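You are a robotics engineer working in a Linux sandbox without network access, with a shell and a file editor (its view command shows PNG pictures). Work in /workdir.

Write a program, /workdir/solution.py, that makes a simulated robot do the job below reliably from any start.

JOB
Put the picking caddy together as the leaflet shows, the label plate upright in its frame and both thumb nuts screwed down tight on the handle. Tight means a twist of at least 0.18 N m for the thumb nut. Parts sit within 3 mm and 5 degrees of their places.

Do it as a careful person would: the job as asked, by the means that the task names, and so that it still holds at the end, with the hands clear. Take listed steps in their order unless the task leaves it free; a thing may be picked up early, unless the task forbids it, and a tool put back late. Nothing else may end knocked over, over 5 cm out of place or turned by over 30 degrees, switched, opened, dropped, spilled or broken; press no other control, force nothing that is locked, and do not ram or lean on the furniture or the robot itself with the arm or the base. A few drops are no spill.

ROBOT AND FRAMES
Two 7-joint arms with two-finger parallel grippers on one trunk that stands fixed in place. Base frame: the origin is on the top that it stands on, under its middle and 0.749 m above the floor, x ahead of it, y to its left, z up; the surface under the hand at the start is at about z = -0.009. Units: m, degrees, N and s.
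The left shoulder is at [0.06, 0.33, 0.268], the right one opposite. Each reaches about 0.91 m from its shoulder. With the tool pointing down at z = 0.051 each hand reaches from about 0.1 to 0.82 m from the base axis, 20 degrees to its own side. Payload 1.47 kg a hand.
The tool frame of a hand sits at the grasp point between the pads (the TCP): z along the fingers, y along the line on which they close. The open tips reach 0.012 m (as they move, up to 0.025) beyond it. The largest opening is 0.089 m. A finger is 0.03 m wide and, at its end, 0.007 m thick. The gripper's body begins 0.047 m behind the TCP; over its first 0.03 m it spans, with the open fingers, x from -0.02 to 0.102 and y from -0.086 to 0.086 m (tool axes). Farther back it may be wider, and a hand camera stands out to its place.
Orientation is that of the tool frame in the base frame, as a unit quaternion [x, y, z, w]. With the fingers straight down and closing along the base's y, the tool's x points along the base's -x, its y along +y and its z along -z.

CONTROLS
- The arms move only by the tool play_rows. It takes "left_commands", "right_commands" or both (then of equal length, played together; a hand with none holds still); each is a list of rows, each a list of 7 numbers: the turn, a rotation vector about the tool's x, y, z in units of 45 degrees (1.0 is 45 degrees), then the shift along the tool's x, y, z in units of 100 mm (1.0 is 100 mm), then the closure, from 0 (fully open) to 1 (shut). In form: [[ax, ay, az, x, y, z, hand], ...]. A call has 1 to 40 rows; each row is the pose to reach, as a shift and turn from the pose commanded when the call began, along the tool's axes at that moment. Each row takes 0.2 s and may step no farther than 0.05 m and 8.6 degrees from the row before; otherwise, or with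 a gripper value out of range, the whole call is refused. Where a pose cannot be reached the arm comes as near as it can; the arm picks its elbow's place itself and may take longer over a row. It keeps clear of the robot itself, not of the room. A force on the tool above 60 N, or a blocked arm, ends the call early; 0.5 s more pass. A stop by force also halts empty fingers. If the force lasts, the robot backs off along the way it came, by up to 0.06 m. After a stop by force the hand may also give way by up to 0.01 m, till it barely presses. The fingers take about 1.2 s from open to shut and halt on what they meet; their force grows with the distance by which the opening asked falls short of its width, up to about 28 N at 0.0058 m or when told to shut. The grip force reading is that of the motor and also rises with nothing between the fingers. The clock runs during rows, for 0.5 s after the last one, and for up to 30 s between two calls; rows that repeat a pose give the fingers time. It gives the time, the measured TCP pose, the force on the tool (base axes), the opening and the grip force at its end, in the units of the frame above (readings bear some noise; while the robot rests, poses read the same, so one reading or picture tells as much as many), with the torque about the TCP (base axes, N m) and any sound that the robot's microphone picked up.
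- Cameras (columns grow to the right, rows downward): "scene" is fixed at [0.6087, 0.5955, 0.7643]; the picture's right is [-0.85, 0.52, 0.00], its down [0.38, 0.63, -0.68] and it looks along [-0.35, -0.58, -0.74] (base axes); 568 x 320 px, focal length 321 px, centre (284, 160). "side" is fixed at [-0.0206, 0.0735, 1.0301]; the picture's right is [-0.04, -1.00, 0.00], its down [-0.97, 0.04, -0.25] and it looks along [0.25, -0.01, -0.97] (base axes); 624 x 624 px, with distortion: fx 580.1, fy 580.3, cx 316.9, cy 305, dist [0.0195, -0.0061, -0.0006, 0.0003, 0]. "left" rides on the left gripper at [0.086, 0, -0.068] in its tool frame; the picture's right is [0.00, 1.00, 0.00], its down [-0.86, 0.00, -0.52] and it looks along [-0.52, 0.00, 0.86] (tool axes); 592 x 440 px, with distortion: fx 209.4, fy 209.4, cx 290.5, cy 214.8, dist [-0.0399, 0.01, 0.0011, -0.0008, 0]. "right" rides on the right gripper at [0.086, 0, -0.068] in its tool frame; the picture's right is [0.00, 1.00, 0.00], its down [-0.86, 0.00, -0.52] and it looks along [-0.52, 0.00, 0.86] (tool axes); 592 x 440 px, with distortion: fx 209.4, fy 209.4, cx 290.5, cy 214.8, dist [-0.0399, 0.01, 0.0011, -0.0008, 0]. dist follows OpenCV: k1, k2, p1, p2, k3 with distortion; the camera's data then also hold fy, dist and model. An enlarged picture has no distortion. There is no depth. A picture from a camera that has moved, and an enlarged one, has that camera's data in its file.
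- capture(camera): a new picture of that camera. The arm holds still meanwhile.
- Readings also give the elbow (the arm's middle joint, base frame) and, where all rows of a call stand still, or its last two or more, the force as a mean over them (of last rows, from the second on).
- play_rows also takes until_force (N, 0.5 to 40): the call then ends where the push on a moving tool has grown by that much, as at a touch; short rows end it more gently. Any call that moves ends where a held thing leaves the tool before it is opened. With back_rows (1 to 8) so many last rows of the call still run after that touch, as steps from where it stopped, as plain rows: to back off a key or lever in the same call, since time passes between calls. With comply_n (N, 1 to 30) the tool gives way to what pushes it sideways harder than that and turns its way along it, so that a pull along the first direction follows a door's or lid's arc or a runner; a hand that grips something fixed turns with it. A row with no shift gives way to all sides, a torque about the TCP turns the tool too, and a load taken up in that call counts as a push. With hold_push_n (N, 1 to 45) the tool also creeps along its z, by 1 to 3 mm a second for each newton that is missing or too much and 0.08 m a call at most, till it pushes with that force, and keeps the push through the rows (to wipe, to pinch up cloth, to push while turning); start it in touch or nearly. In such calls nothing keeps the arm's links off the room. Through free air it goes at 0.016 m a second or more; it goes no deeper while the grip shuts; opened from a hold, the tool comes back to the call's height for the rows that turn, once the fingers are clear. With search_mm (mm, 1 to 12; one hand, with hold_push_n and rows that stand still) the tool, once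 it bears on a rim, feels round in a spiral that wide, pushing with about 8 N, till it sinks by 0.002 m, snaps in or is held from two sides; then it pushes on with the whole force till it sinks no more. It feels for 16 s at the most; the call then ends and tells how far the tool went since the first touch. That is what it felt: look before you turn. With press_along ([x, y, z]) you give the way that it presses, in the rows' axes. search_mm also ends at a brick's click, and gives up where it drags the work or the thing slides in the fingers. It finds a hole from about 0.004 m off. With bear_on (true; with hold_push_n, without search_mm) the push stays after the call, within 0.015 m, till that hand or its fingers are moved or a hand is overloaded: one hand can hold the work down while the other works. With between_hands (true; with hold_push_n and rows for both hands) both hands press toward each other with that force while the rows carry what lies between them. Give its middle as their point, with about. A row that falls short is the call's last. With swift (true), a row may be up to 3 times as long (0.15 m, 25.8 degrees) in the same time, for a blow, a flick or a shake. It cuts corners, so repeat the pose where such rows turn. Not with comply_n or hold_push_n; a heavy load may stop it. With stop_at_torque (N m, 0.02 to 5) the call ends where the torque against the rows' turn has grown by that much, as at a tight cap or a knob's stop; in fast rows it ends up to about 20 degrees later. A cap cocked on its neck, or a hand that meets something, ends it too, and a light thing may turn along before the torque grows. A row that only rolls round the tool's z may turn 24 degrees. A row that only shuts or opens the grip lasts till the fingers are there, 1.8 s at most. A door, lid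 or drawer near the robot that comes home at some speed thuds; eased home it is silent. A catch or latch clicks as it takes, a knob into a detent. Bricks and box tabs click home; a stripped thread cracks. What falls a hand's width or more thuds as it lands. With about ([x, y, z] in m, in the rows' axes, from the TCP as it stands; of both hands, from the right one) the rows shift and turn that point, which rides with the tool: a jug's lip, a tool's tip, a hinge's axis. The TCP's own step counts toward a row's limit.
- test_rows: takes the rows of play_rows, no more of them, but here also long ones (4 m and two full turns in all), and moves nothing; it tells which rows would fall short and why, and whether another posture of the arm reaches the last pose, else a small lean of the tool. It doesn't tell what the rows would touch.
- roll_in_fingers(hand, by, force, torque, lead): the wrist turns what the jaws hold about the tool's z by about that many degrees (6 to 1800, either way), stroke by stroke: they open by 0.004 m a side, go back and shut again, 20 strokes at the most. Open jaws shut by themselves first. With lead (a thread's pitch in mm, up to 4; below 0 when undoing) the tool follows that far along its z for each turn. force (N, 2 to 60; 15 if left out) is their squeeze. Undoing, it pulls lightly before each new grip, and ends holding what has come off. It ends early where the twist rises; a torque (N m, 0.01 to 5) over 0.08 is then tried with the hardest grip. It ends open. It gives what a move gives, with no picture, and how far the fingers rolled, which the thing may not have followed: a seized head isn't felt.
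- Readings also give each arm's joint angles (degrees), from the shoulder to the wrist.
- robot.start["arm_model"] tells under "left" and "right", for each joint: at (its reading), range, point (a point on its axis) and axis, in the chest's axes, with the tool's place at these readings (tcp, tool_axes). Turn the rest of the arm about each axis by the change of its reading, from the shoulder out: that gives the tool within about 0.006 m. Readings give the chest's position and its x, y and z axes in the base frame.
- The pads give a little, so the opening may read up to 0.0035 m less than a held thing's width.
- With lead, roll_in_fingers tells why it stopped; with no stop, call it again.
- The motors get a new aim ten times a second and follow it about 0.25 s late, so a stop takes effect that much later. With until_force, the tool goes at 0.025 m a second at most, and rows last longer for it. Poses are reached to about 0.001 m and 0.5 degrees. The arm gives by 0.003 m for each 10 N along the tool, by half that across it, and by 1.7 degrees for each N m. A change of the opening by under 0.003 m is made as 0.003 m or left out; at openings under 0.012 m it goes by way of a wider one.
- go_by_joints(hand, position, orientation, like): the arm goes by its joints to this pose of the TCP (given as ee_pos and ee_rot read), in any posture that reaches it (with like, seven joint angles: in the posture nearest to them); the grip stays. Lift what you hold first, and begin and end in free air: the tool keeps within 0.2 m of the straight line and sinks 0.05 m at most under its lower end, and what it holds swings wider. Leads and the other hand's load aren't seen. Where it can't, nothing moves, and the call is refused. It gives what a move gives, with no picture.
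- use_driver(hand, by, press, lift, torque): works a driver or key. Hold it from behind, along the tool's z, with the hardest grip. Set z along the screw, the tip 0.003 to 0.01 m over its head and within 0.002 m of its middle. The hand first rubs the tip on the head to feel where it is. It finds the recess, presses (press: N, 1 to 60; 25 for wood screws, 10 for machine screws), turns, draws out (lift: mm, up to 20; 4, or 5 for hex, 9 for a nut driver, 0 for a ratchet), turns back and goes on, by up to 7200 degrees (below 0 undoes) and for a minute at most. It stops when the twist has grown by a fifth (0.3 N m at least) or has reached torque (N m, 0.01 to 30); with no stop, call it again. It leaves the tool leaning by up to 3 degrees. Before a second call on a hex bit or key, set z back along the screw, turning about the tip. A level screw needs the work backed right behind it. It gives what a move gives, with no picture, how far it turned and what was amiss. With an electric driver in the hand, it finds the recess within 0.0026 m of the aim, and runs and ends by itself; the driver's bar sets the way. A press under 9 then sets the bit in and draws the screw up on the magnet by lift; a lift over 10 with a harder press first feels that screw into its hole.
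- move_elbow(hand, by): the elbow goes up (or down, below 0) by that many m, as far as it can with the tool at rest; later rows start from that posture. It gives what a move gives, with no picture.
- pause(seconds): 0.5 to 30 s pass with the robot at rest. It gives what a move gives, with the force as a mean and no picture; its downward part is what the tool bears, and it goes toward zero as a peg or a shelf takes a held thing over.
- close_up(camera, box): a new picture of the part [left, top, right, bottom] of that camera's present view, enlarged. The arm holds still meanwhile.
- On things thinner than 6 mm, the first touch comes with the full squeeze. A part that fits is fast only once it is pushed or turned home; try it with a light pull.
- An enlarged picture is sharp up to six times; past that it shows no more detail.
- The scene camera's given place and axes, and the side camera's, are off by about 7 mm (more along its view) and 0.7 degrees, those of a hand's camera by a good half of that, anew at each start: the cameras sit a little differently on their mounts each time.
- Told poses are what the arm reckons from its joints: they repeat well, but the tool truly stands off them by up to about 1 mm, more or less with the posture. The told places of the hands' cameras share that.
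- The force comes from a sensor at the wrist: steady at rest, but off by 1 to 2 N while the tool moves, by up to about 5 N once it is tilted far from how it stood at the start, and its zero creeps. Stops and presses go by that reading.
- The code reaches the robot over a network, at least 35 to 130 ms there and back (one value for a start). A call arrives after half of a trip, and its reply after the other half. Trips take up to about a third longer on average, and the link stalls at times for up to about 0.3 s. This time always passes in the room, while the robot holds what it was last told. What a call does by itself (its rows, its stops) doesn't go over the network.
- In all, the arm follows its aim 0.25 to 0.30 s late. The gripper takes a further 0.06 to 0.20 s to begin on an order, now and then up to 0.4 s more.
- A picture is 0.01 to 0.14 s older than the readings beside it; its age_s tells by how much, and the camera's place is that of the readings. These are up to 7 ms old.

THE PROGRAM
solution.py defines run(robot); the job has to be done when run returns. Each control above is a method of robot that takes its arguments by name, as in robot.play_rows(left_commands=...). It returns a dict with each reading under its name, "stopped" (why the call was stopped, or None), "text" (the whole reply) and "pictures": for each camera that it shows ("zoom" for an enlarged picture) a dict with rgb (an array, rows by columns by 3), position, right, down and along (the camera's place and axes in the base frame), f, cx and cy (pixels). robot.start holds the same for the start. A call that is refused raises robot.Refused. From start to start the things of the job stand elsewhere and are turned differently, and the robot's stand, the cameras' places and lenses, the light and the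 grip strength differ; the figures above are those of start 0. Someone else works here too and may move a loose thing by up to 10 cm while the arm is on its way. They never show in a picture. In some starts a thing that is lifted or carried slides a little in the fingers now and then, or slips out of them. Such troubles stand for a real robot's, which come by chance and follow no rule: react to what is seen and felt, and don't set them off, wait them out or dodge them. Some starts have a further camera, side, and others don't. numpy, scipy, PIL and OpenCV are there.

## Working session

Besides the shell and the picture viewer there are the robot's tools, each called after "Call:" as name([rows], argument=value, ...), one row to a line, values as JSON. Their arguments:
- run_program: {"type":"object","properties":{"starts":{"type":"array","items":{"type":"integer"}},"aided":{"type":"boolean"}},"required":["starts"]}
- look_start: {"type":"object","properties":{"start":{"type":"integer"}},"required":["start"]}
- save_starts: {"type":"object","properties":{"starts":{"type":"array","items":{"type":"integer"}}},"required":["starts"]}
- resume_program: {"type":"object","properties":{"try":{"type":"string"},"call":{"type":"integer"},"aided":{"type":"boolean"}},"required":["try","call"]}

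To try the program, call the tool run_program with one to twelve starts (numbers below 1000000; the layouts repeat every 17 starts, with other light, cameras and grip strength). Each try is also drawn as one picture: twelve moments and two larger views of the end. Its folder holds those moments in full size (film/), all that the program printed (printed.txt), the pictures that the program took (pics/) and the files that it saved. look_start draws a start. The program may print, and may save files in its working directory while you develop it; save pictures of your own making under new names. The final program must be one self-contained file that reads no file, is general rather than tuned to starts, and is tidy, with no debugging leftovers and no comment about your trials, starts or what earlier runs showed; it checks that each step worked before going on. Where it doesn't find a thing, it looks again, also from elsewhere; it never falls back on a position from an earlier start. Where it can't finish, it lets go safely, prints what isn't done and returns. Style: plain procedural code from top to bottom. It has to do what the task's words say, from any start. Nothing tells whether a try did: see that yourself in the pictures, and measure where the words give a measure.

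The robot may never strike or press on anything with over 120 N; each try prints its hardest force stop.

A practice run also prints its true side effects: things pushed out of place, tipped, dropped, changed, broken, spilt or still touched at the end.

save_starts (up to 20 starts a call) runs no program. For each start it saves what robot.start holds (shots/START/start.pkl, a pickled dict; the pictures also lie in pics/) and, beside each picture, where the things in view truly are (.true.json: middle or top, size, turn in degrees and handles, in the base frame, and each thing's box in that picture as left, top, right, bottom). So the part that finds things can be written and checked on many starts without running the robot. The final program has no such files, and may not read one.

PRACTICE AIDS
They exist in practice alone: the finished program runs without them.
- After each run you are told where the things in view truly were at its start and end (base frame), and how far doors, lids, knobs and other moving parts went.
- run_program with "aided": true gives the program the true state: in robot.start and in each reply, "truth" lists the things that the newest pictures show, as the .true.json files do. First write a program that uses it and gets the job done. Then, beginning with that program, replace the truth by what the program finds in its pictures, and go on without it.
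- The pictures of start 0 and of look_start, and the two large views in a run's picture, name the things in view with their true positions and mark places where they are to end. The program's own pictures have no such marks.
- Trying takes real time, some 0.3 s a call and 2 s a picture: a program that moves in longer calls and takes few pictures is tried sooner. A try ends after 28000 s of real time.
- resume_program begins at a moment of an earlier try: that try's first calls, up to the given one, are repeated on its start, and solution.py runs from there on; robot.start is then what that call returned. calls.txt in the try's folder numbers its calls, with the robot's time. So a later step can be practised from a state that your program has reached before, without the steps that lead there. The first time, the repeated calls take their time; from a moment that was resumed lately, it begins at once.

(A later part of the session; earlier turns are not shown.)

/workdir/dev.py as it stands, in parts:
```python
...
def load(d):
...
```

View /workdir/v.png

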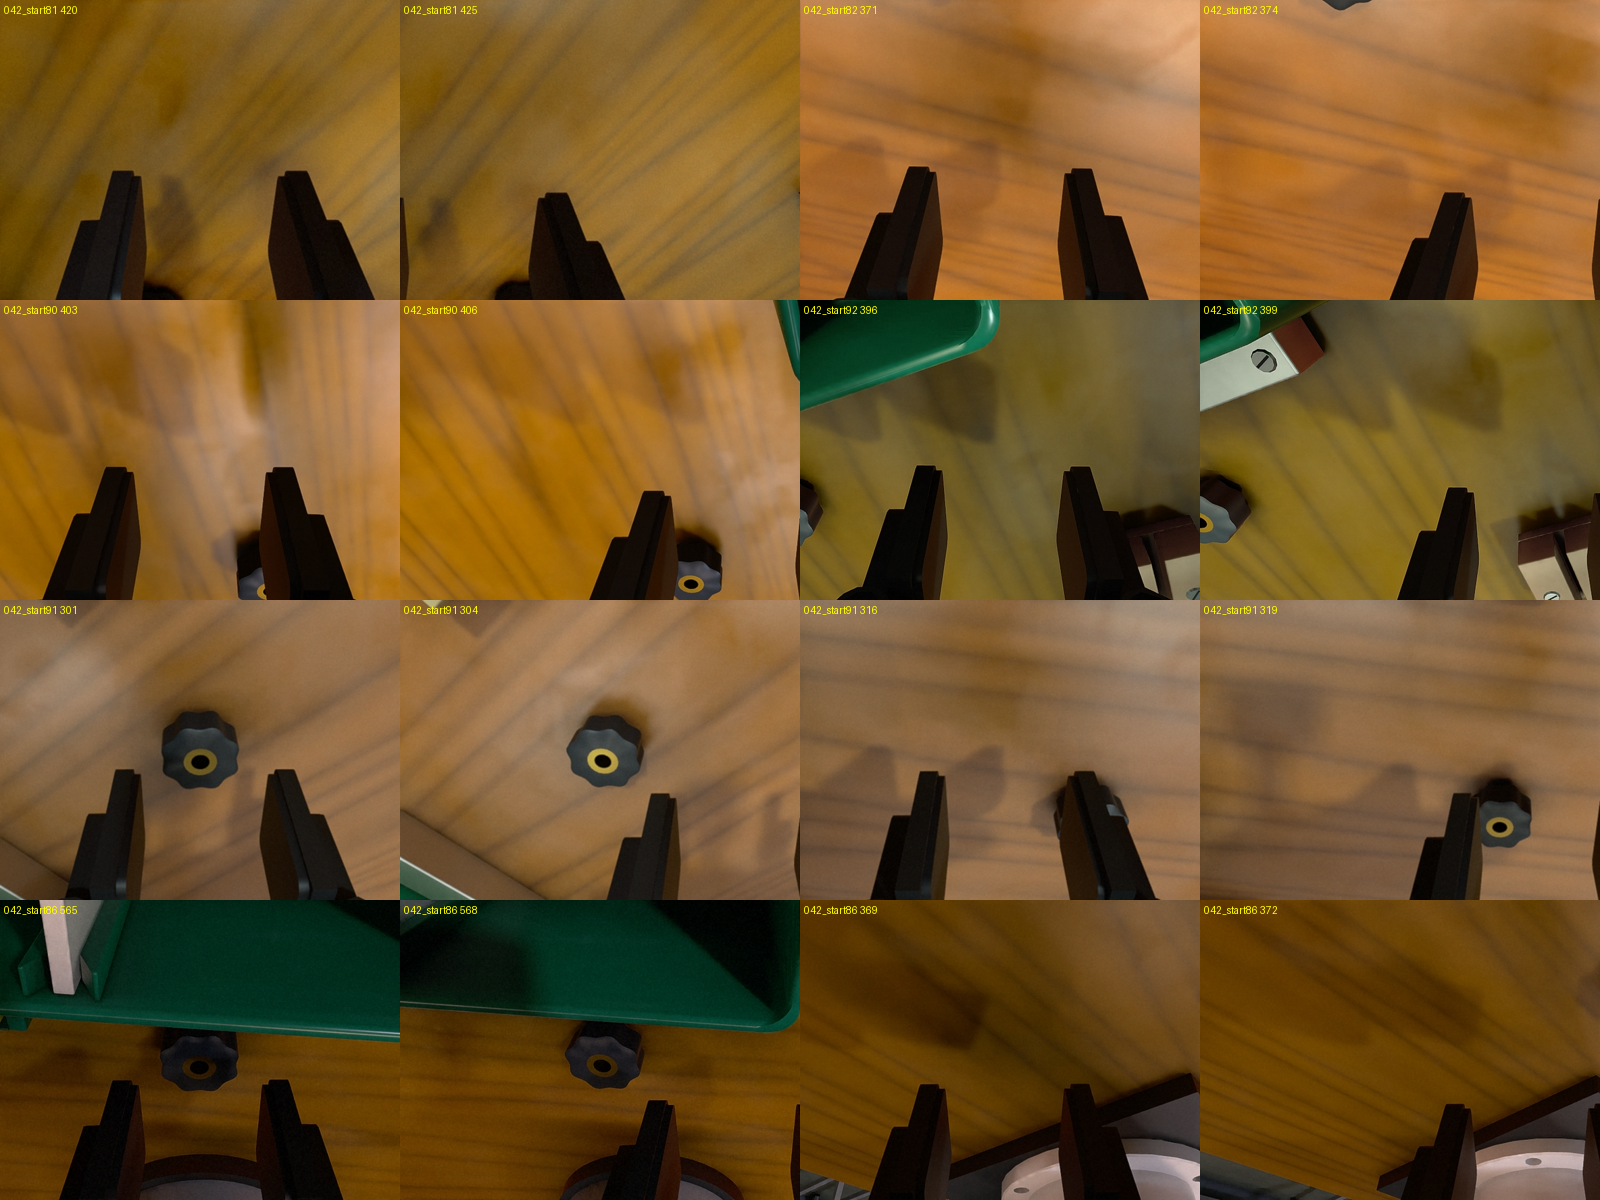

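```bash
cd /workdir && cmp final.py solution.py && cat > zq.py <<'EOF'
import json,os,glob,numpy as np
def zooms(run):
    calls=[(int(l.split()[0]),float(l.split()[1])) for l in open(f'runs/{run}/calls.txt') if l.split()[3]=='close_up']
    files=sorted(glob.glob(f'runs/{run}/pics/*_zoom.json'),key=lambda f:int(os.path.basename(f).split('_')[0]))
    return {c:(t,f) for (c,t),f in zip(calls,files)}
T={81:(420,[[0.169,-0.28,0.0],[0.228,-0.226,0.0]]),82:(371,[[0.558,-0.265,0.005],[0.28,-0.262,0.005]]),86:(369,[[0.13,0.018,-0.001],[0.095,-0.193,-0.001]]),
   90:(403,[[0.099,-0.229,0.004],[0.145,-0.082,0.004]]),91:(316,[[0.394,-0.233,-0.001],[0.262,-0.474,-0.001]]),92:(396,[[0.316,-0.013,0.004],[0.146,-0.038,0.004]])}
from PIL import Image
for s,(c,ps) in T.items():
    t,f=zooms(f'042_start{s}')[c]; j=json.load(open(f)); w,h=Image.open(f.replace('.json','.png')).size
    d=np.array(j['along'])+np.array(j['right'])*(w/2-j['cx'])/j['f']+np.array(j['down'])*(h/2-j['cy'])/j['f']
    p=np.array(j['position']); q=p+d*(ps[0][2]-p[2])/d[2]
    print(s,'t',t,'looked at',q.round(3),'mm from true start',round(1e3*min(np.linalg.norm(q-x) for x in ps),1), sorted(os.listdir(f'runs/042_start{s}/film'))[-6:])
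EOF
python3 zq.py
```

```text
81 t 733.4 looked at [ 0.226 -0.235  0.   ] mm from true start 9.2 ['06_280s.png', '07_351s.png', '08_443s.png', '09_635s.png', '10_829s.png', '11_1071s.png']
82 t 650.6 looked at [ 0.28  -0.261  0.005] mm from true start 1.5 ['06_248s.png', '07_314s.png', '08_390s.png', '09_582s.png', '10_725s.png', '11_952s.png']
86 t 425.2 looked at [ 0.095 -0.19  -0.001] mm from true start 3.1 ['06_303s.png', '07_376s.png', '08_464s.png', '09_580s.png', '10_959s.png', '11_1103s.png']
90 t 731.0 looked at [ 0.144 -0.08   0.004] mm from true start 2.2 ['06_285s.png', '07_357s.png', '08_439s.png', '09_642s.png', '10_847s.png', '11_1076s.png']
91 t 473.1 looked at [ 0.259 -0.481 -0.001] mm from true start 7.6 ['06_277s.png', '07_342s.png', '08_425s.png', '09_639s.png', '10_821s.png', '11_1033s.png']
92 t 699.5 looked at [ 0.318 -0.01   0.004] mm from true start 3.7 ['06_258s.png', '07_326s.png', '08_408s.png', '09_643s.png', '10_809s.png', '11_1020s.png']
```

```bash
cd /workdir && python3 - <<'EOF'
import glob
from PIL import Image, ImageDraw
S=[(81,9),(82,9),(86,7),(90,9),(92,9)]
ims=[]
for s,k in S:
    fs=sorted(glob.glob(f'runs/042_start{s}/film/*.png'))
    for f in (fs[0],fs[k],fs[k+1]):
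        im=Image.open(f).convert('RGB'); im=im.resize((500,int(500*im.size[1]/im.size[0]))); im=im.crop((0,(im.size[1]-280)//2,500,(im.size[1]+280)//2)); ImageDraw.Draw(im).text((4,4),f[5:],fill=(255,255,0)); ims.append(im)
M=Image.new('RGB',(1500,280*len(S)))
for k,im in enumerate(ims): M.paste(im,(500*(k%3),280*(k//3)))
M.save('v.png')
EOF
```

```text
(no output)
```

View /workdir/v.png

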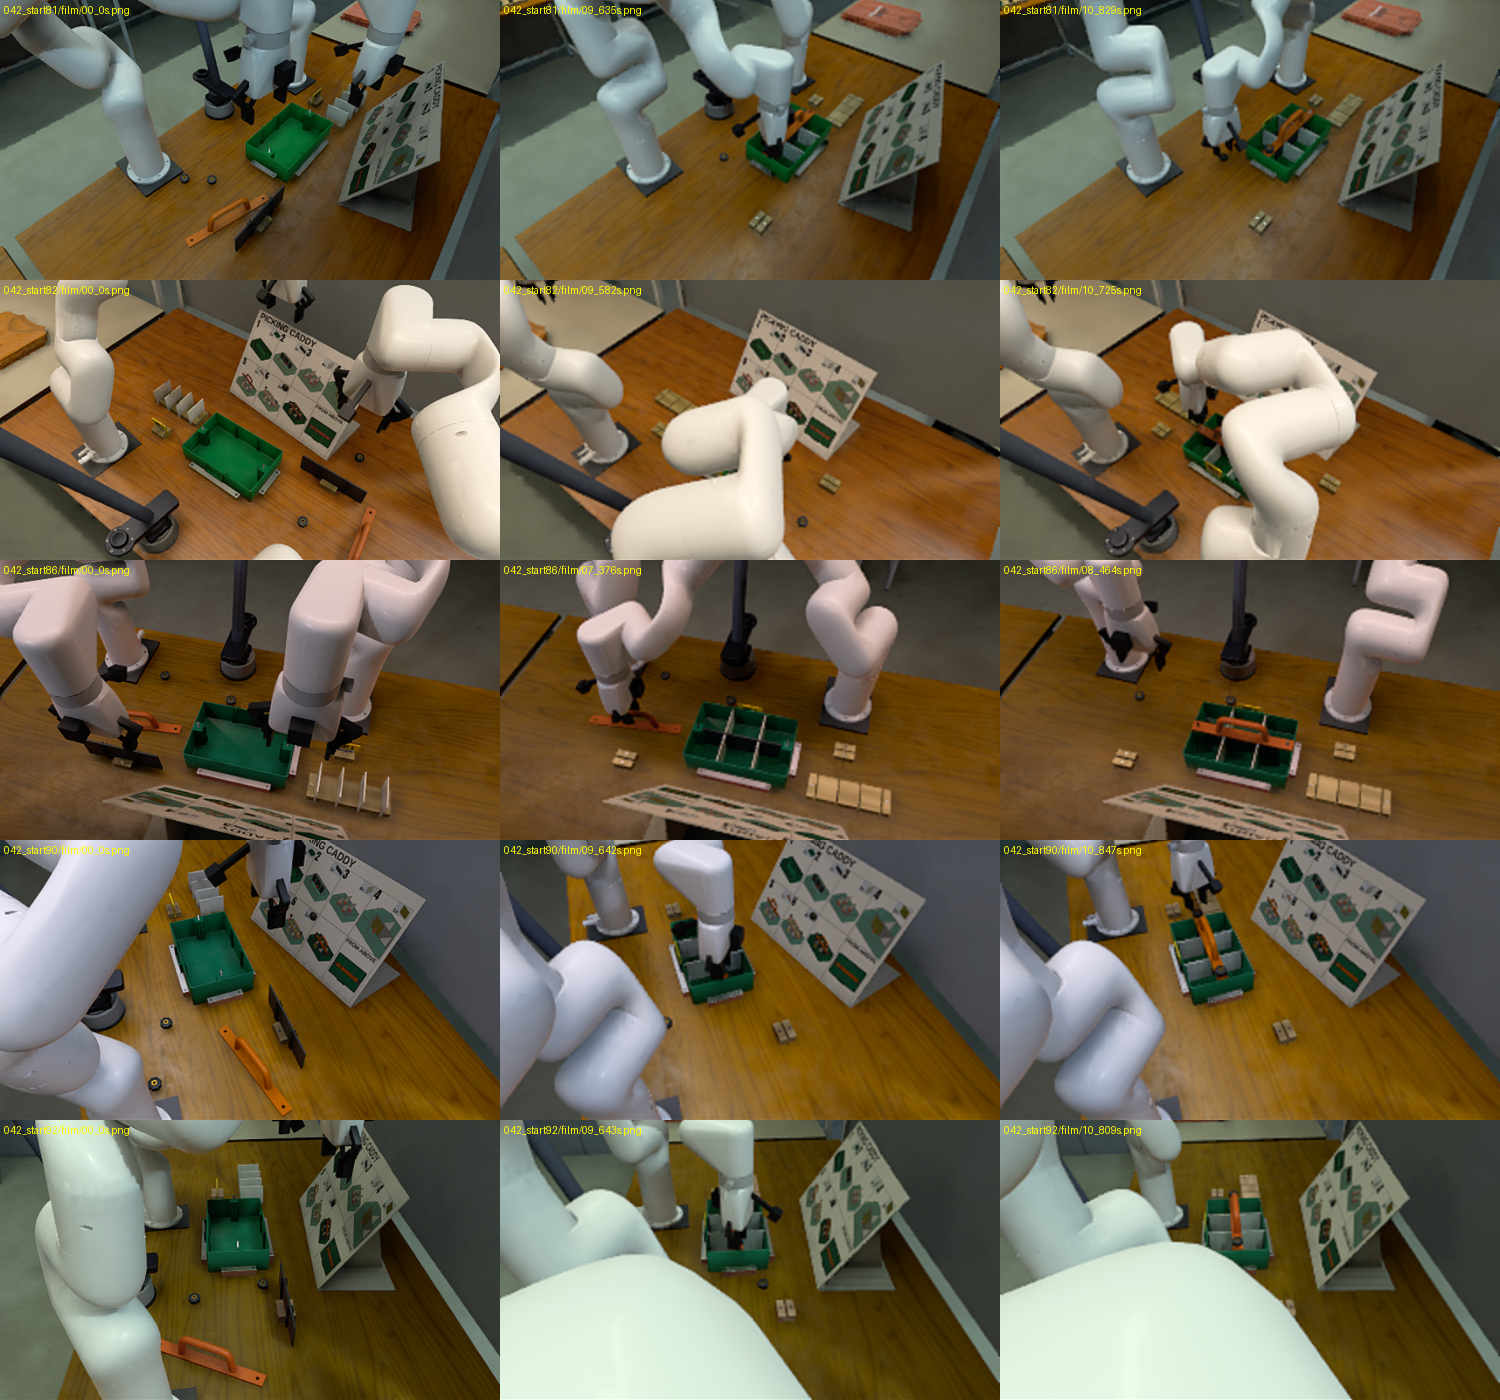

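Call:
run_program(starts=[93,94,95,96,97,98,99,100,101,102,103,104])

```text
start 93: the program ran to its end; ended at 1013 s after 548 calls; force stops 0; side effects: none; picture: runs/043_start93/film.png
truly, at the start (base frame, m): long partition middle [0.395, -0.21, 0.038], turned -88.0 degrees; short divider middle [0.329, 0.408, 0.036], turned 2.0 degrees; short divider middle [0.331, 0.358, 0.036], turned 2.0 degrees; short divider middle [0.333, 0.308, 0.036], turned 2.0 degrees; short divider middle [0.335, 0.258, 0.036], turned 2.0 degrees; label plate middle [0.223, 0.308, 0.029], turned -88.0 degrees; carry handle middle [0.34, -0.269, 0.031], turned -78.0 degrees; thumb nut middle [0.128, -0.211, 0.007], turned -8.0 degrees; thumb nut middle [0.053, -0.218, 0.007], turned 62.0 degrees; leaflet middle [0.507, 0.118, 0.132], turned -89.0 degrees; caddy tub middle [0.28, 0.061, 0.044], turned -88.0 degrees
truly, at the end (base frame, m): long partition middle [0.285, 0.062, 0.037], turned -88.0 degrees; short divider middle [0.244, 0.101, 0.035], turned 3.0 degrees; short divider middle [0.322, 0.105, 0.035], turned 2.0 degrees; short divider middle [0.248, 0.018, 0.035], turned 3.0 degrees; short divider middle [0.326, 0.021, 0.035], turned 2.0 degrees; label plate middle [0.203, 0.057, 0.058], turned -88.0 degrees; carry handle middle [0.285, 0.061, 0.103], turned 92.0 degrees; thumb nut middle [0.28, 0.171, 0.085], turned -18.0 degrees; thumb nut middle [0.289, -0.049, 0.085], turned 33.0 degrees
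The caddy is put together.

start 94: the program ran to its end; ended at 1046 s after 744 calls; force stops 0; side effects: none; picture: runs/043_start94/film.png
truly, at the start (base frame, m): long partition middle [0.355, -0.365, 0.035], turned -97.0 degrees; short divider middle [0.387, 0.255, 0.033], turned -7.0 degrees; short divider middle [0.381, 0.205, 0.033], turned -7.0 degrees; short divider middle [0.375, 0.156, 0.033], turned -7.0 degrees; short divider middle [0.37, 0.106, 0.033], turned -7.0 degrees; label plate middle [0.267, 0.173, 0.026], turned -97.0 degrees; carry handle middle [0.468, -0.438, 0.028], turned -100.0 degrees; thumb nut middle [0.118, -0.266, 0.004], turned -7.0 degrees; thumb nut middle [0.293, -0.315, 0.004], turned 172.0 degrees; leaflet middle [0.63, -0.074, 0.129], turned -107.0 degrees; caddy tub middle [0.284, -0.08, 0.041], turned -97.0 degrees
truly, at the end (base frame, m): long partition middle [0.289, -0.081, 0.034], turned 83.0 degrees; short divider middle [0.255, -0.035, 0.032], turned -6.0 degrees; short divider middle [0.333, -0.043, 0.032], turned -6.0 degrees; short divider middle [0.246, -0.118, 0.032], turned -7.0 degrees; short divider middle [0.324, -0.127, 0.032], turned -7.0 degrees; label plate middle [0.207, -0.072, 0.055], turned -97.0 degrees; carry handle middle [0.289, -0.081, 0.1], turned 84.0 degrees; thumb nut middle [0.301, 0.029, 0.082], turned 60.0 degrees; thumb nut middle [0.276, -0.19, 0.082], turned -165.0 degrees
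The caddy is put together.

start 95: the program ran to its end; ended at 1197 s after 645 calls; force stops 0; side effects: none; picture: runs/043_start95/film.png
truly, at the start (base frame, m): long partition middle [0.405, -0.28, 0.029], turned -85.0 degrees; short divider middle [0.316, 0.335, 0.027], turned 5.0 degrees; short divider middle [0.32, 0.285, 0.027], turned 5.0 degrees; short divider middle [0.324, 0.235, 0.027], turned 5.0 degrees; short divider middle [0.328, 0.185, 0.027], turned 5.0 degrees; label plate middle [0.214, 0.231, 0.02], turned -85.0 degrees; carry handle middle [0.324, -0.322, 0.022], turned -101.0 degrees; thumb nut middle [0.545, -0.263, -0.002], turned -137.0 degrees; thumb nut middle [0.204, -0.372, -0.002], turned -158.0 degrees; leaflet middle [0.562, 0.021, 0.123], turned -90.0 degrees; caddy tub middle [0.28, -0.014, 0.035], turned -85.0 degrees
truly, at the end (base frame, m): long partition middle [0.285, -0.015, 0.028], turned -85.0 degrees; short divider middle [0.242, 0.024, 0.026], turned -175.0 degrees; short divider middle [0.32, 0.03, 0.026], turned -175.0 degrees; short divider middle [0.25, -0.06, 0.026], turned -175.0 degrees; short divider middle [0.328, -0.053, 0.026], turned 5.0 degrees; label plate middle [0.203, -0.021, 0.049], turned -85.0 degrees; carry handle middle [0.284, -0.015, 0.094], turned -85.0 degrees; thumb nut middle [0.275, 0.095, 0.076], turned -105.0 degrees; thumb nut middle [0.293, -0.124, 0.076], turned -146.0 degrees
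Setback with the divider: it slipped out of the fingers
Setback with the divider: it slipped out of the fingers
Setback with the divider: it slipped out of the fingers
The caddy is put together.

start 96: the program ran to its end; ended at 924 s after 466 calls; force stops 0; side effects: none; picture: runs/043_start96/film.png
truly, at the start (base frame, m): long partition middle [0.37, -0.293, 0.035], turned -94.0 degrees; short divider middle [0.375, 0.328, 0.034], turned -4.0 degrees; short divider middle [0.372, 0.278, 0.034], turned -4.0 degrees; short divider middle [0.368, 0.228, 0.034], turned -4.0 degrees; short divider middle [0.364, 0.179, 0.034], turned -4.0 degrees; label plate middle [0.259, 0.241, 0.027], turned -94.0 degrees; carry handle middle [0.187, -0.312, 0.029], turned -82.0 degrees; thumb nut middle [0.127, -0.021, 0.005], turned -97.0 degrees; thumb nut middle [0.526, -0.231, 0.005], turned 143.0 degrees; caddy tub middle [0.287, -0.011, 0.042], turned -94.0 degrees; leaflet middle [0.626, 0.022, 0.13], turned -89.0 degrees
truly, at the end (base frame, m): long partition middle [0.291, -0.011, 0.034], turned -94.0 degrees; short divider middle [0.254, 0.033, 0.033], turned -4.0 degrees; short divider middle [0.333, 0.028, 0.033], turned -4.0 degrees; short divider middle [0.25, -0.051, 0.033], turned -4.0 degrees; short divider middle [0.328, -0.056, 0.033], turned -4.0 degrees; label plate middle [0.21, -0.006, 0.056], turned -94.0 degrees; carry handle middle [0.291, -0.011, 0.101], turned -94.0 degrees; thumb nut middle [0.299, 0.098, 0.083], turned -156.0 degrees; thumb nut middle [0.284, -0.121, 0.083], turned 111.0 degrees
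The caddy is put together.

start 97: the program ran to its end; ended at 898 s after 444 calls; force stops 0; side effects: none; picture: runs/043_start97/film.png
truly, at the start (base frame, m): long partition middle [0.416, -0.54, 0.033], turned -84.0 degrees; short divider middle [0.316, 0.073, 0.031], turned 6.0 degrees; short divider middle [0.321, 0.023, 0.031], turned 6.0 degrees; short divider middle [0.325, -0.026, 0.031], turned 6.0 degrees; short divider middle [0.33, -0.076, 0.031], turned 6.0 degrees; label plate middle [0.215, -0.032, 0.024], turned -84.0 degrees; carry handle middle [0.179, -0.569, 0.026], turned 115.0 degrees; thumb nut middle [0.468, -0.448, 0.002], turned -85.0 degrees; thumb nut middle [0.376, -0.6, 0.002], turned -138.0 degrees; caddy tub middle [0.286, -0.276, 0.039], turned -84.0 degrees; leaflet middle [0.621, -0.283, 0.127], turned -75.0 degrees
truly, at the end (base frame, m): long partition middle [0.291, -0.277, 0.032], turned 96.0 degrees; short divider middle [0.247, -0.239, 0.03], turned 6.0 degrees; short divider middle [0.325, -0.23, 0.03], turned 6.0 degrees; short divider middle [0.256, -0.323, 0.03], turned 6.0 degrees; short divider middle [0.334, -0.314, 0.03], turned 6.0 degrees; label plate middle [0.209, -0.285, 0.053], turned -84.0 degrees; carry handle middle [0.291, -0.277, 0.098], turned -84.0 degrees; thumb nut middle [0.279, -0.167, 0.08], turned -60.0 degrees; thumb nut middle [0.302, -0.386, 0.08], turned 163.0 degrees
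The caddy is put together.

start 98: the program ran to its end; ended at 941 s after 485 calls; force stops 0; side effects: none; picture: runs/043_start98/film.png
truly, at the start (base frame, m): long partition middle [0.423, -0.225, 0.03], turned -84.0 degrees; short divider middle [0.32, 0.388, 0.029], turned 6.0 degrees; short divider middle [0.325, 0.338, 0.029], turned 6.0 degrees; short divider middle [0.33, 0.289, 0.029], turned 6.0 degrees; short divider middle [0.335, 0.239, 0.029], turned 6.0 degrees; label plate middle [0.22, 0.282, 0.022], turned -84.0 degrees; carry handle middle [0.354, -0.272, 0.024], turned -101.0 degrees; thumb nut middle [0.169, -0.28, 0.0], turned -168.0 degrees; thumb nut middle [0.228, -0.226, 0.0], turned 64.0 degrees; leaflet middle [0.548, 0.201, 0.124], turned -70.0 degrees; caddy tub middle [0.292, 0.038, 0.037], turned -84.0 degrees
truly, at the end (base frame, m): long partition middle [0.297, 0.038, 0.029], turned -84.0 degrees; short divider middle [0.253, 0.076, 0.028], turned 6.0 degrees; short divider middle [0.331, 0.084, 0.028], turned 6.0 degrees; short divider middle [0.262, -0.008, 0.028], turned 6.0 degrees; short divider middle [0.341, 0.0, 0.028], turned 7.0 degrees; label plate middle [0.215, 0.029, 0.051], turned -84.0 degrees; carry handle middle [0.297, 0.039, 0.095], turned -84.0 degrees; thumb nut middle [0.308, -0.071, 0.077], turned 168.0 degrees; thumb nut middle [0.285, 0.148, 0.077], turned 26.0 degrees
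The caddy is put together.

start 99: the program ran to its end; ended at 1183 s after 598 calls; force stops 0; side effects: none; picture: runs/043_start99/film.png
truly, at the start (base frame, m): long partition middle [0.423, -0.251, 0.036], turned -83.0 degrees; short divider middle [0.309, 0.36, 0.034], turned 7.0 degrees; short divider middle [0.315, 0.31, 0.034], turned 7.0 degrees; short divider middle [0.321, 0.261, 0.034], turned 7.0 degrees; short divider middle [0.327, 0.211, 0.034], turned 7.0 degrees; label plate middle [0.211, 0.253, 0.027], turned -83.0 degrees; carry handle middle [0.322, -0.406, 0.029], turned 13.0 degrees; thumb nut middle [0.558, -0.265, 0.005], turned -39.0 degrees; thumb nut middle [0.28, -0.262, 0.005], turned 135.0 degrees; leaflet middle [0.582, 0.013, 0.13], turned -91.0 degrees; caddy tub middle [0.287, 0.01, 0.042], turned -83.0 degrees
truly, at the end (base frame, m): long partition middle [0.291, 0.01, 0.035], turned -83.0 degrees; short divider middle [0.246, 0.046, 0.033], turned 7.0 degrees; short divider middle [0.325, 0.057, 0.033], turned 8.0 degrees; short divider middle [0.257, -0.037, 0.033], turned 7.0 degrees; short divider middle [0.336, -0.027, 0.033], turned 8.0 degrees; label plate middle [0.21, -0.001, 0.056], turned -83.0 degrees; carry handle middle [0.292, 0.01, 0.101], turned 97.0 degrees; thumb nut middle [0.277, 0.119, 0.083], turned -12.0 degrees; thumb nut middle [0.305, -0.099, 0.083], turned 173.0 degrees
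Setback with the label: it slipped out of the fingers
The caddy is put together.

start 100: the program ran to its end; ended at 924 s after 444 calls; force stops 0; side effects: none; picture: runs/043_start100/film.png
truly, at the start (base frame, m): long partition middle [0.378, -0.083, 0.032], turned -85.0 degrees; short divider middle [0.283, 0.531, 0.031], turned 5.0 degrees; short divider middle [0.288, 0.481, 0.031], turned 5.0 degrees; short divider middle [0.292, 0.431, 0.031], turned 5.0 degrees; short divider middle [0.296, 0.381, 0.031], turned 5.0 degrees; label plate middle [0.182, 0.426, 0.024], turned -85.0 degrees; carry handle middle [0.109, -0.12, 0.026], turned -83.0 degrees; thumb nut middle [0.116, 0.093, 0.002], turned 46.0 degrees; thumb nut middle [0.304, -0.044, 0.002], turned 77.0 degrees; leaflet middle [0.553, 0.154, 0.126], turned -81.0 degrees; caddy tub middle [0.25, 0.181, 0.039], turned -85.0 degrees
truly, at the end (base frame, m): long partition middle [0.255, 0.181, 0.031], turned -85.0 degrees; short divider middle [0.212, 0.219, 0.03], turned 5.0 degrees; short divider middle [0.291, 0.227, 0.03], turned 6.0 degrees; short divider middle [0.22, 0.135, 0.03], turned 5.0 degrees; short divider middle [0.299, 0.143, 0.03], turned 6.0 degrees; label plate middle [0.173, 0.173, 0.053], turned 95.0 degrees; carry handle middle [0.254, 0.18, 0.098], turned -85.0 degrees; thumb nut middle [0.245, 0.291, 0.08], turned 30.0 degrees; thumb nut middle [0.265, 0.071, 0.08], turned 76.0 degrees
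The caddy is put together.

start 101: the program ran to its end; ended at 950 s after 443 calls; force stops 0; side effects: none; picture: runs/043_start101/film.png
truly, at the start (base frame, m): long partition middle [0.424, -0.238, 0.033], turned -85.0 degrees; short divider middle [0.326, 0.375, 0.032], turned 5.0 degrees; short divider middle [0.331, 0.325, 0.032], turned 5.0 degrees; short divider middle [0.336, 0.276, 0.032], turned 5.0 degrees; short divider middle [0.34, 0.226, 0.032], turned 5.0 degrees; label plate middle [0.226, 0.27, 0.025], turned -85.0 degrees; carry handle middle [0.384, -0.253, 0.027], turned -86.0 degrees; thumb nut middle [0.128, -0.033, 0.003], turned -149.0 degrees; thumb nut middle [0.312, -0.224, 0.003], turned -121.0 degrees; leaflet middle [0.615, 0.003, 0.127], turned -96.0 degrees; caddy tub middle [0.295, 0.026, 0.04], turned -85.0 degrees
truly, at the end (base frame, m): long partition middle [0.298, 0.025, 0.032], turned -84.0 degrees; short divider middle [0.254, 0.063, 0.031], turned 6.0 degrees; short divider middle [0.333, 0.072, 0.031], turned 6.0 degrees; short divider middle [0.264, -0.021, 0.031], turned 6.0 degrees; short divider middle [0.342, -0.013, 0.031], turned 6.0 degrees; label plate middle [0.217, 0.017, 0.054], turned -84.0 degrees; carry handle middle [0.299, 0.025, 0.099], turned -84.0 degrees; thumb nut middle [0.287, 0.135, 0.081], turned 78.0 degrees; thumb nut middle [0.31, -0.084, 0.081], turned -104.0 degrees
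The caddy is put together.

start 102: the program ran to its end; ended at 873 s after 438 calls; force stops 0; side effects: none; picture: runs/043_start102/film.png
truly, at the start (base frame, m): long partition middle [0.381, -0.175, 0.029], turned -88.0 degrees; short divider middle [0.314, 0.442, 0.028], turned 2.0 degrees; short divider middle [0.316, 0.392, 0.028], turned 2.0 degrees; short divider middle [0.318, 0.343, 0.028], turned 2.0 degrees; short divider middle [0.321, 0.293, 0.028], turned 2.0 degrees; label plate middle [0.208, 0.343, 0.021], turned -88.0 degrees; carry handle middle [0.149, -0.164, 0.023], turned -161.0 degrees; thumb nut middle [0.281, -0.274, -0.001], turned -33.0 degrees; thumb nut middle [0.516, -0.152, -0.001], turned -4.0 degrees; leaflet middle [0.565, 0.199, 0.123], turned -72.0 degrees; caddy tub middle [0.265, 0.095, 0.036], turned -88.0 degrees
truly, at the end (base frame, m): long partition middle [0.269, 0.094, 0.028], turned -87.0 degrees; short divider middle [0.228, 0.134, 0.027], turned 2.0 degrees; short divider middle [0.307, 0.139, 0.027], turned 3.0 degrees; short divider middle [0.233, 0.05, 0.027], turned 2.0 degrees; short divider middle [0.311, 0.055, 0.027], turned 3.0 degrees; label plate middle [0.187, 0.09, 0.05], turned 93.0 degrees; carry handle middle [0.27, 0.095, 0.095], turned 93.0 degrees; thumb nut middle [0.275, -0.015, 0.077], turned -70.0 degrees; thumb nut middle [0.265, 0.205, 0.077], turned 27.0 degrees
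The caddy is put together.

start 103: the program ran to its end; ended at 947 s after 526 calls; force stops 0; side effects: none; picture: runs/043_start103/film.png
truly, at the start (base frame, m): long partition middle [0.375, -0.181, 0.029], turned -89.0 degrees; short divider middle [0.321, 0.438, 0.028], turned 1.0 degrees; short divider middle [0.322, 0.388, 0.028], turned 1.0 degrees; short divider middle [0.323, 0.338, 0.028], turned 1.0 degrees; short divider middle [0.324, 0.288, 0.028], turned 1.0 degrees; label plate middle [0.213, 0.34, 0.021], turned -89.0 degrees; carry handle middle [0.27, -0.206, 0.023], turned -83.0 degrees; thumb nut middle [0.13, 0.018, -0.001], turned 30.0 degrees; thumb nut middle [0.095, -0.193, -0.001], turned 72.0 degrees; leaflet middle [0.5, 0.15, 0.123], turned -89.0 degrees; caddy tub middle [0.265, 0.091, 0.036], turned -89.0 degrees
truly, at the end (base frame, m): long partition middle [0.27, 0.09, 0.028], turned -88.0 degrees; short divider middle [0.229, 0.131, 0.027], turned 1.0 degrees; short divider middle [0.308, 0.133, 0.027], turned 2.0 degrees; short divider middle [0.232, 0.047, 0.027], turned 1.0 degrees; short divider middle [0.311, 0.049, 0.027], turned 2.0 degrees; label plate middle [0.188, 0.088, 0.05], turned 92.0 degrees; carry handle middle [0.27, 0.09, 0.094], turned -88.0 degrees; thumb nut middle [0.267, 0.2, 0.076], turned 67.0 degrees; thumb nut middle [0.272, -0.02, 0.076], turned 67.0 degrees
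The caddy is put together.

start 104: the program ran to its end; ended at 911 s after 466 calls; force stops 0; side effects: none; picture: runs/043_start104/film.png
truly, at the start (base frame, m): long partition middle [0.406, 0.0, 0.029], turned -96.0 degrees; short divider middle [0.431, 0.621, 0.028], turned -6.0 degrees; short divider middle [0.425, 0.571, 0.028], turned -6.0 degrees; short divider middle [0.42, 0.522, 0.028], turned -6.0 degrees; short divider middle [0.415, 0.472, 0.028], turned -6.0 degrees; label plate middle [0.311, 0.538, 0.021], turned -96.0 degrees; carry handle middle [0.195, -0.114, 0.023], turned 21.0 degrees; thumb nut middle [0.488, 0.043, -0.001], turned 23.0 degrees; thumb nut middle [0.583, 0.007, -0.001], turned -76.0 degrees; caddy tub middle [0.331, 0.285, 0.036], turned -96.0 degrees; leaflet middle [0.614, 0.359, 0.124], turned -98.0 degrees
truly, at the end (base frame, m): long partition middle [0.335, 0.283, 0.028], turned -95.0 degrees; short divider middle [0.3, 0.329, 0.027], turned -5.0 degrees; short divider middle [0.378, 0.322, 0.027], turned -5.0 degrees; short divider middle [0.292, 0.245, 0.027], turned -6.0 degrees; short divider middle [0.371, 0.237, 0.027], turned -5.0 degrees; label plate middle [0.253, 0.291, 0.05], turned 84.0 degrees; carry handle middle [0.336, 0.284, 0.095], turned -96.0 degrees; thumb nut middle [0.346, 0.393, 0.077], turned 110.0 degrees; thumb nut middle [0.325, 0.174, 0.077], turned -161.0 degrees
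Setback with the nut: it is not where it was
The caddy is put together.
```

```bash
cd /workdir && cmp solution.py final_v10.py && cmp solution.py runs/043_start104/solution.py && cmp solution.py runs/042_start81/solution.py && echo same && grep -n "#" solution.py | grep -v -- "-----" ; grep -n -i -E "debug|truth|open\(|pickle|sleep|start [0-9]" solution.py; head -12 solution.py; tail -22 solution.py; ls runs/043_start95/pics | sort -n | tail -4
```

```text
same
72:# An edge sample is a row of: point, direction, the normals of its two faces, and a radius
73:# (for the outline of a round bar about that line). A box is a pose and three half sizes.
252:# The camera pole, and the arms' round columns with their flanges.
257:# The table under its own height, and the wall behind it in the tub's frame.
261:# The edges of a stud, from a nut's seat.
264:# Where the parts belong, in the tub's frame, in the leaflet's order.
"""Put the picking caddy together: partition, dividers, label, handle, thumb nuts."""
from itertools import islice, product
from types import SimpleNamespace

import cv2
import numpy as np
from scipy.optimize import least_squares
from scipy.spatial.transform import Rotation

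MM = 0.001
HANDS = ("left", "right")
OTHER = {"left": "right", "right": "left"}
        except (Setback, job.robot.Refused) as setback:
            print(f"The {hand} hand is not parked: {setback}")


def run(robot):
    job = SimpleNamespace(
        robot=robot, reading=robot.start, aim={}, opening=dict.fromkeys(HANDS, WIDEST), held=None,
        parked=set(), trail={hand: [] for hand in HANDS}, lens={}, correction=dict.fromkeys(HANDS, np.eye(4)),
        things=[], tub=None, fixtures=list(STAND), table=-5 * MM)
    steps = list(SEATS)
    try:
        raise_hands(job)
        take_stock(job)
        for kind, seat in SEATS:
            if not fill(job, kind, seat):
                break
            steps.pop(0)
    except (Setback, robot.Refused) as setback:
        print(f"Cannot begin: {setback}")
    finally:
        wind_up(job)
        print("Not done: " + ", ".join(kind for kind, _ in steps) if steps else "The caddy is put together.")
690_zoom.json
690_zoom.png
693_zoom.json
693_zoom.png
```

View /workdir/runs/043_start95/film.png

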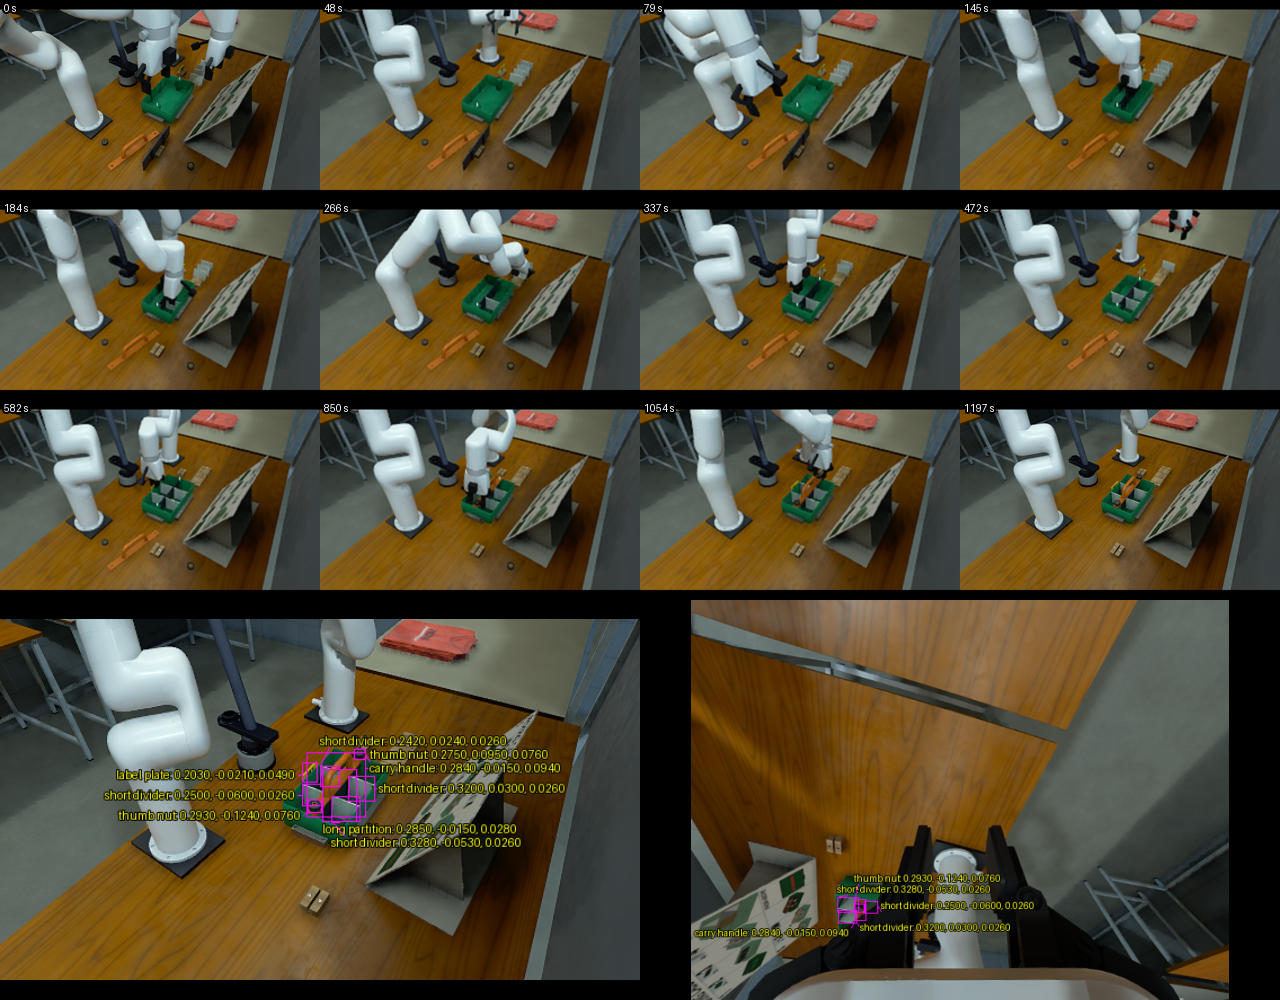

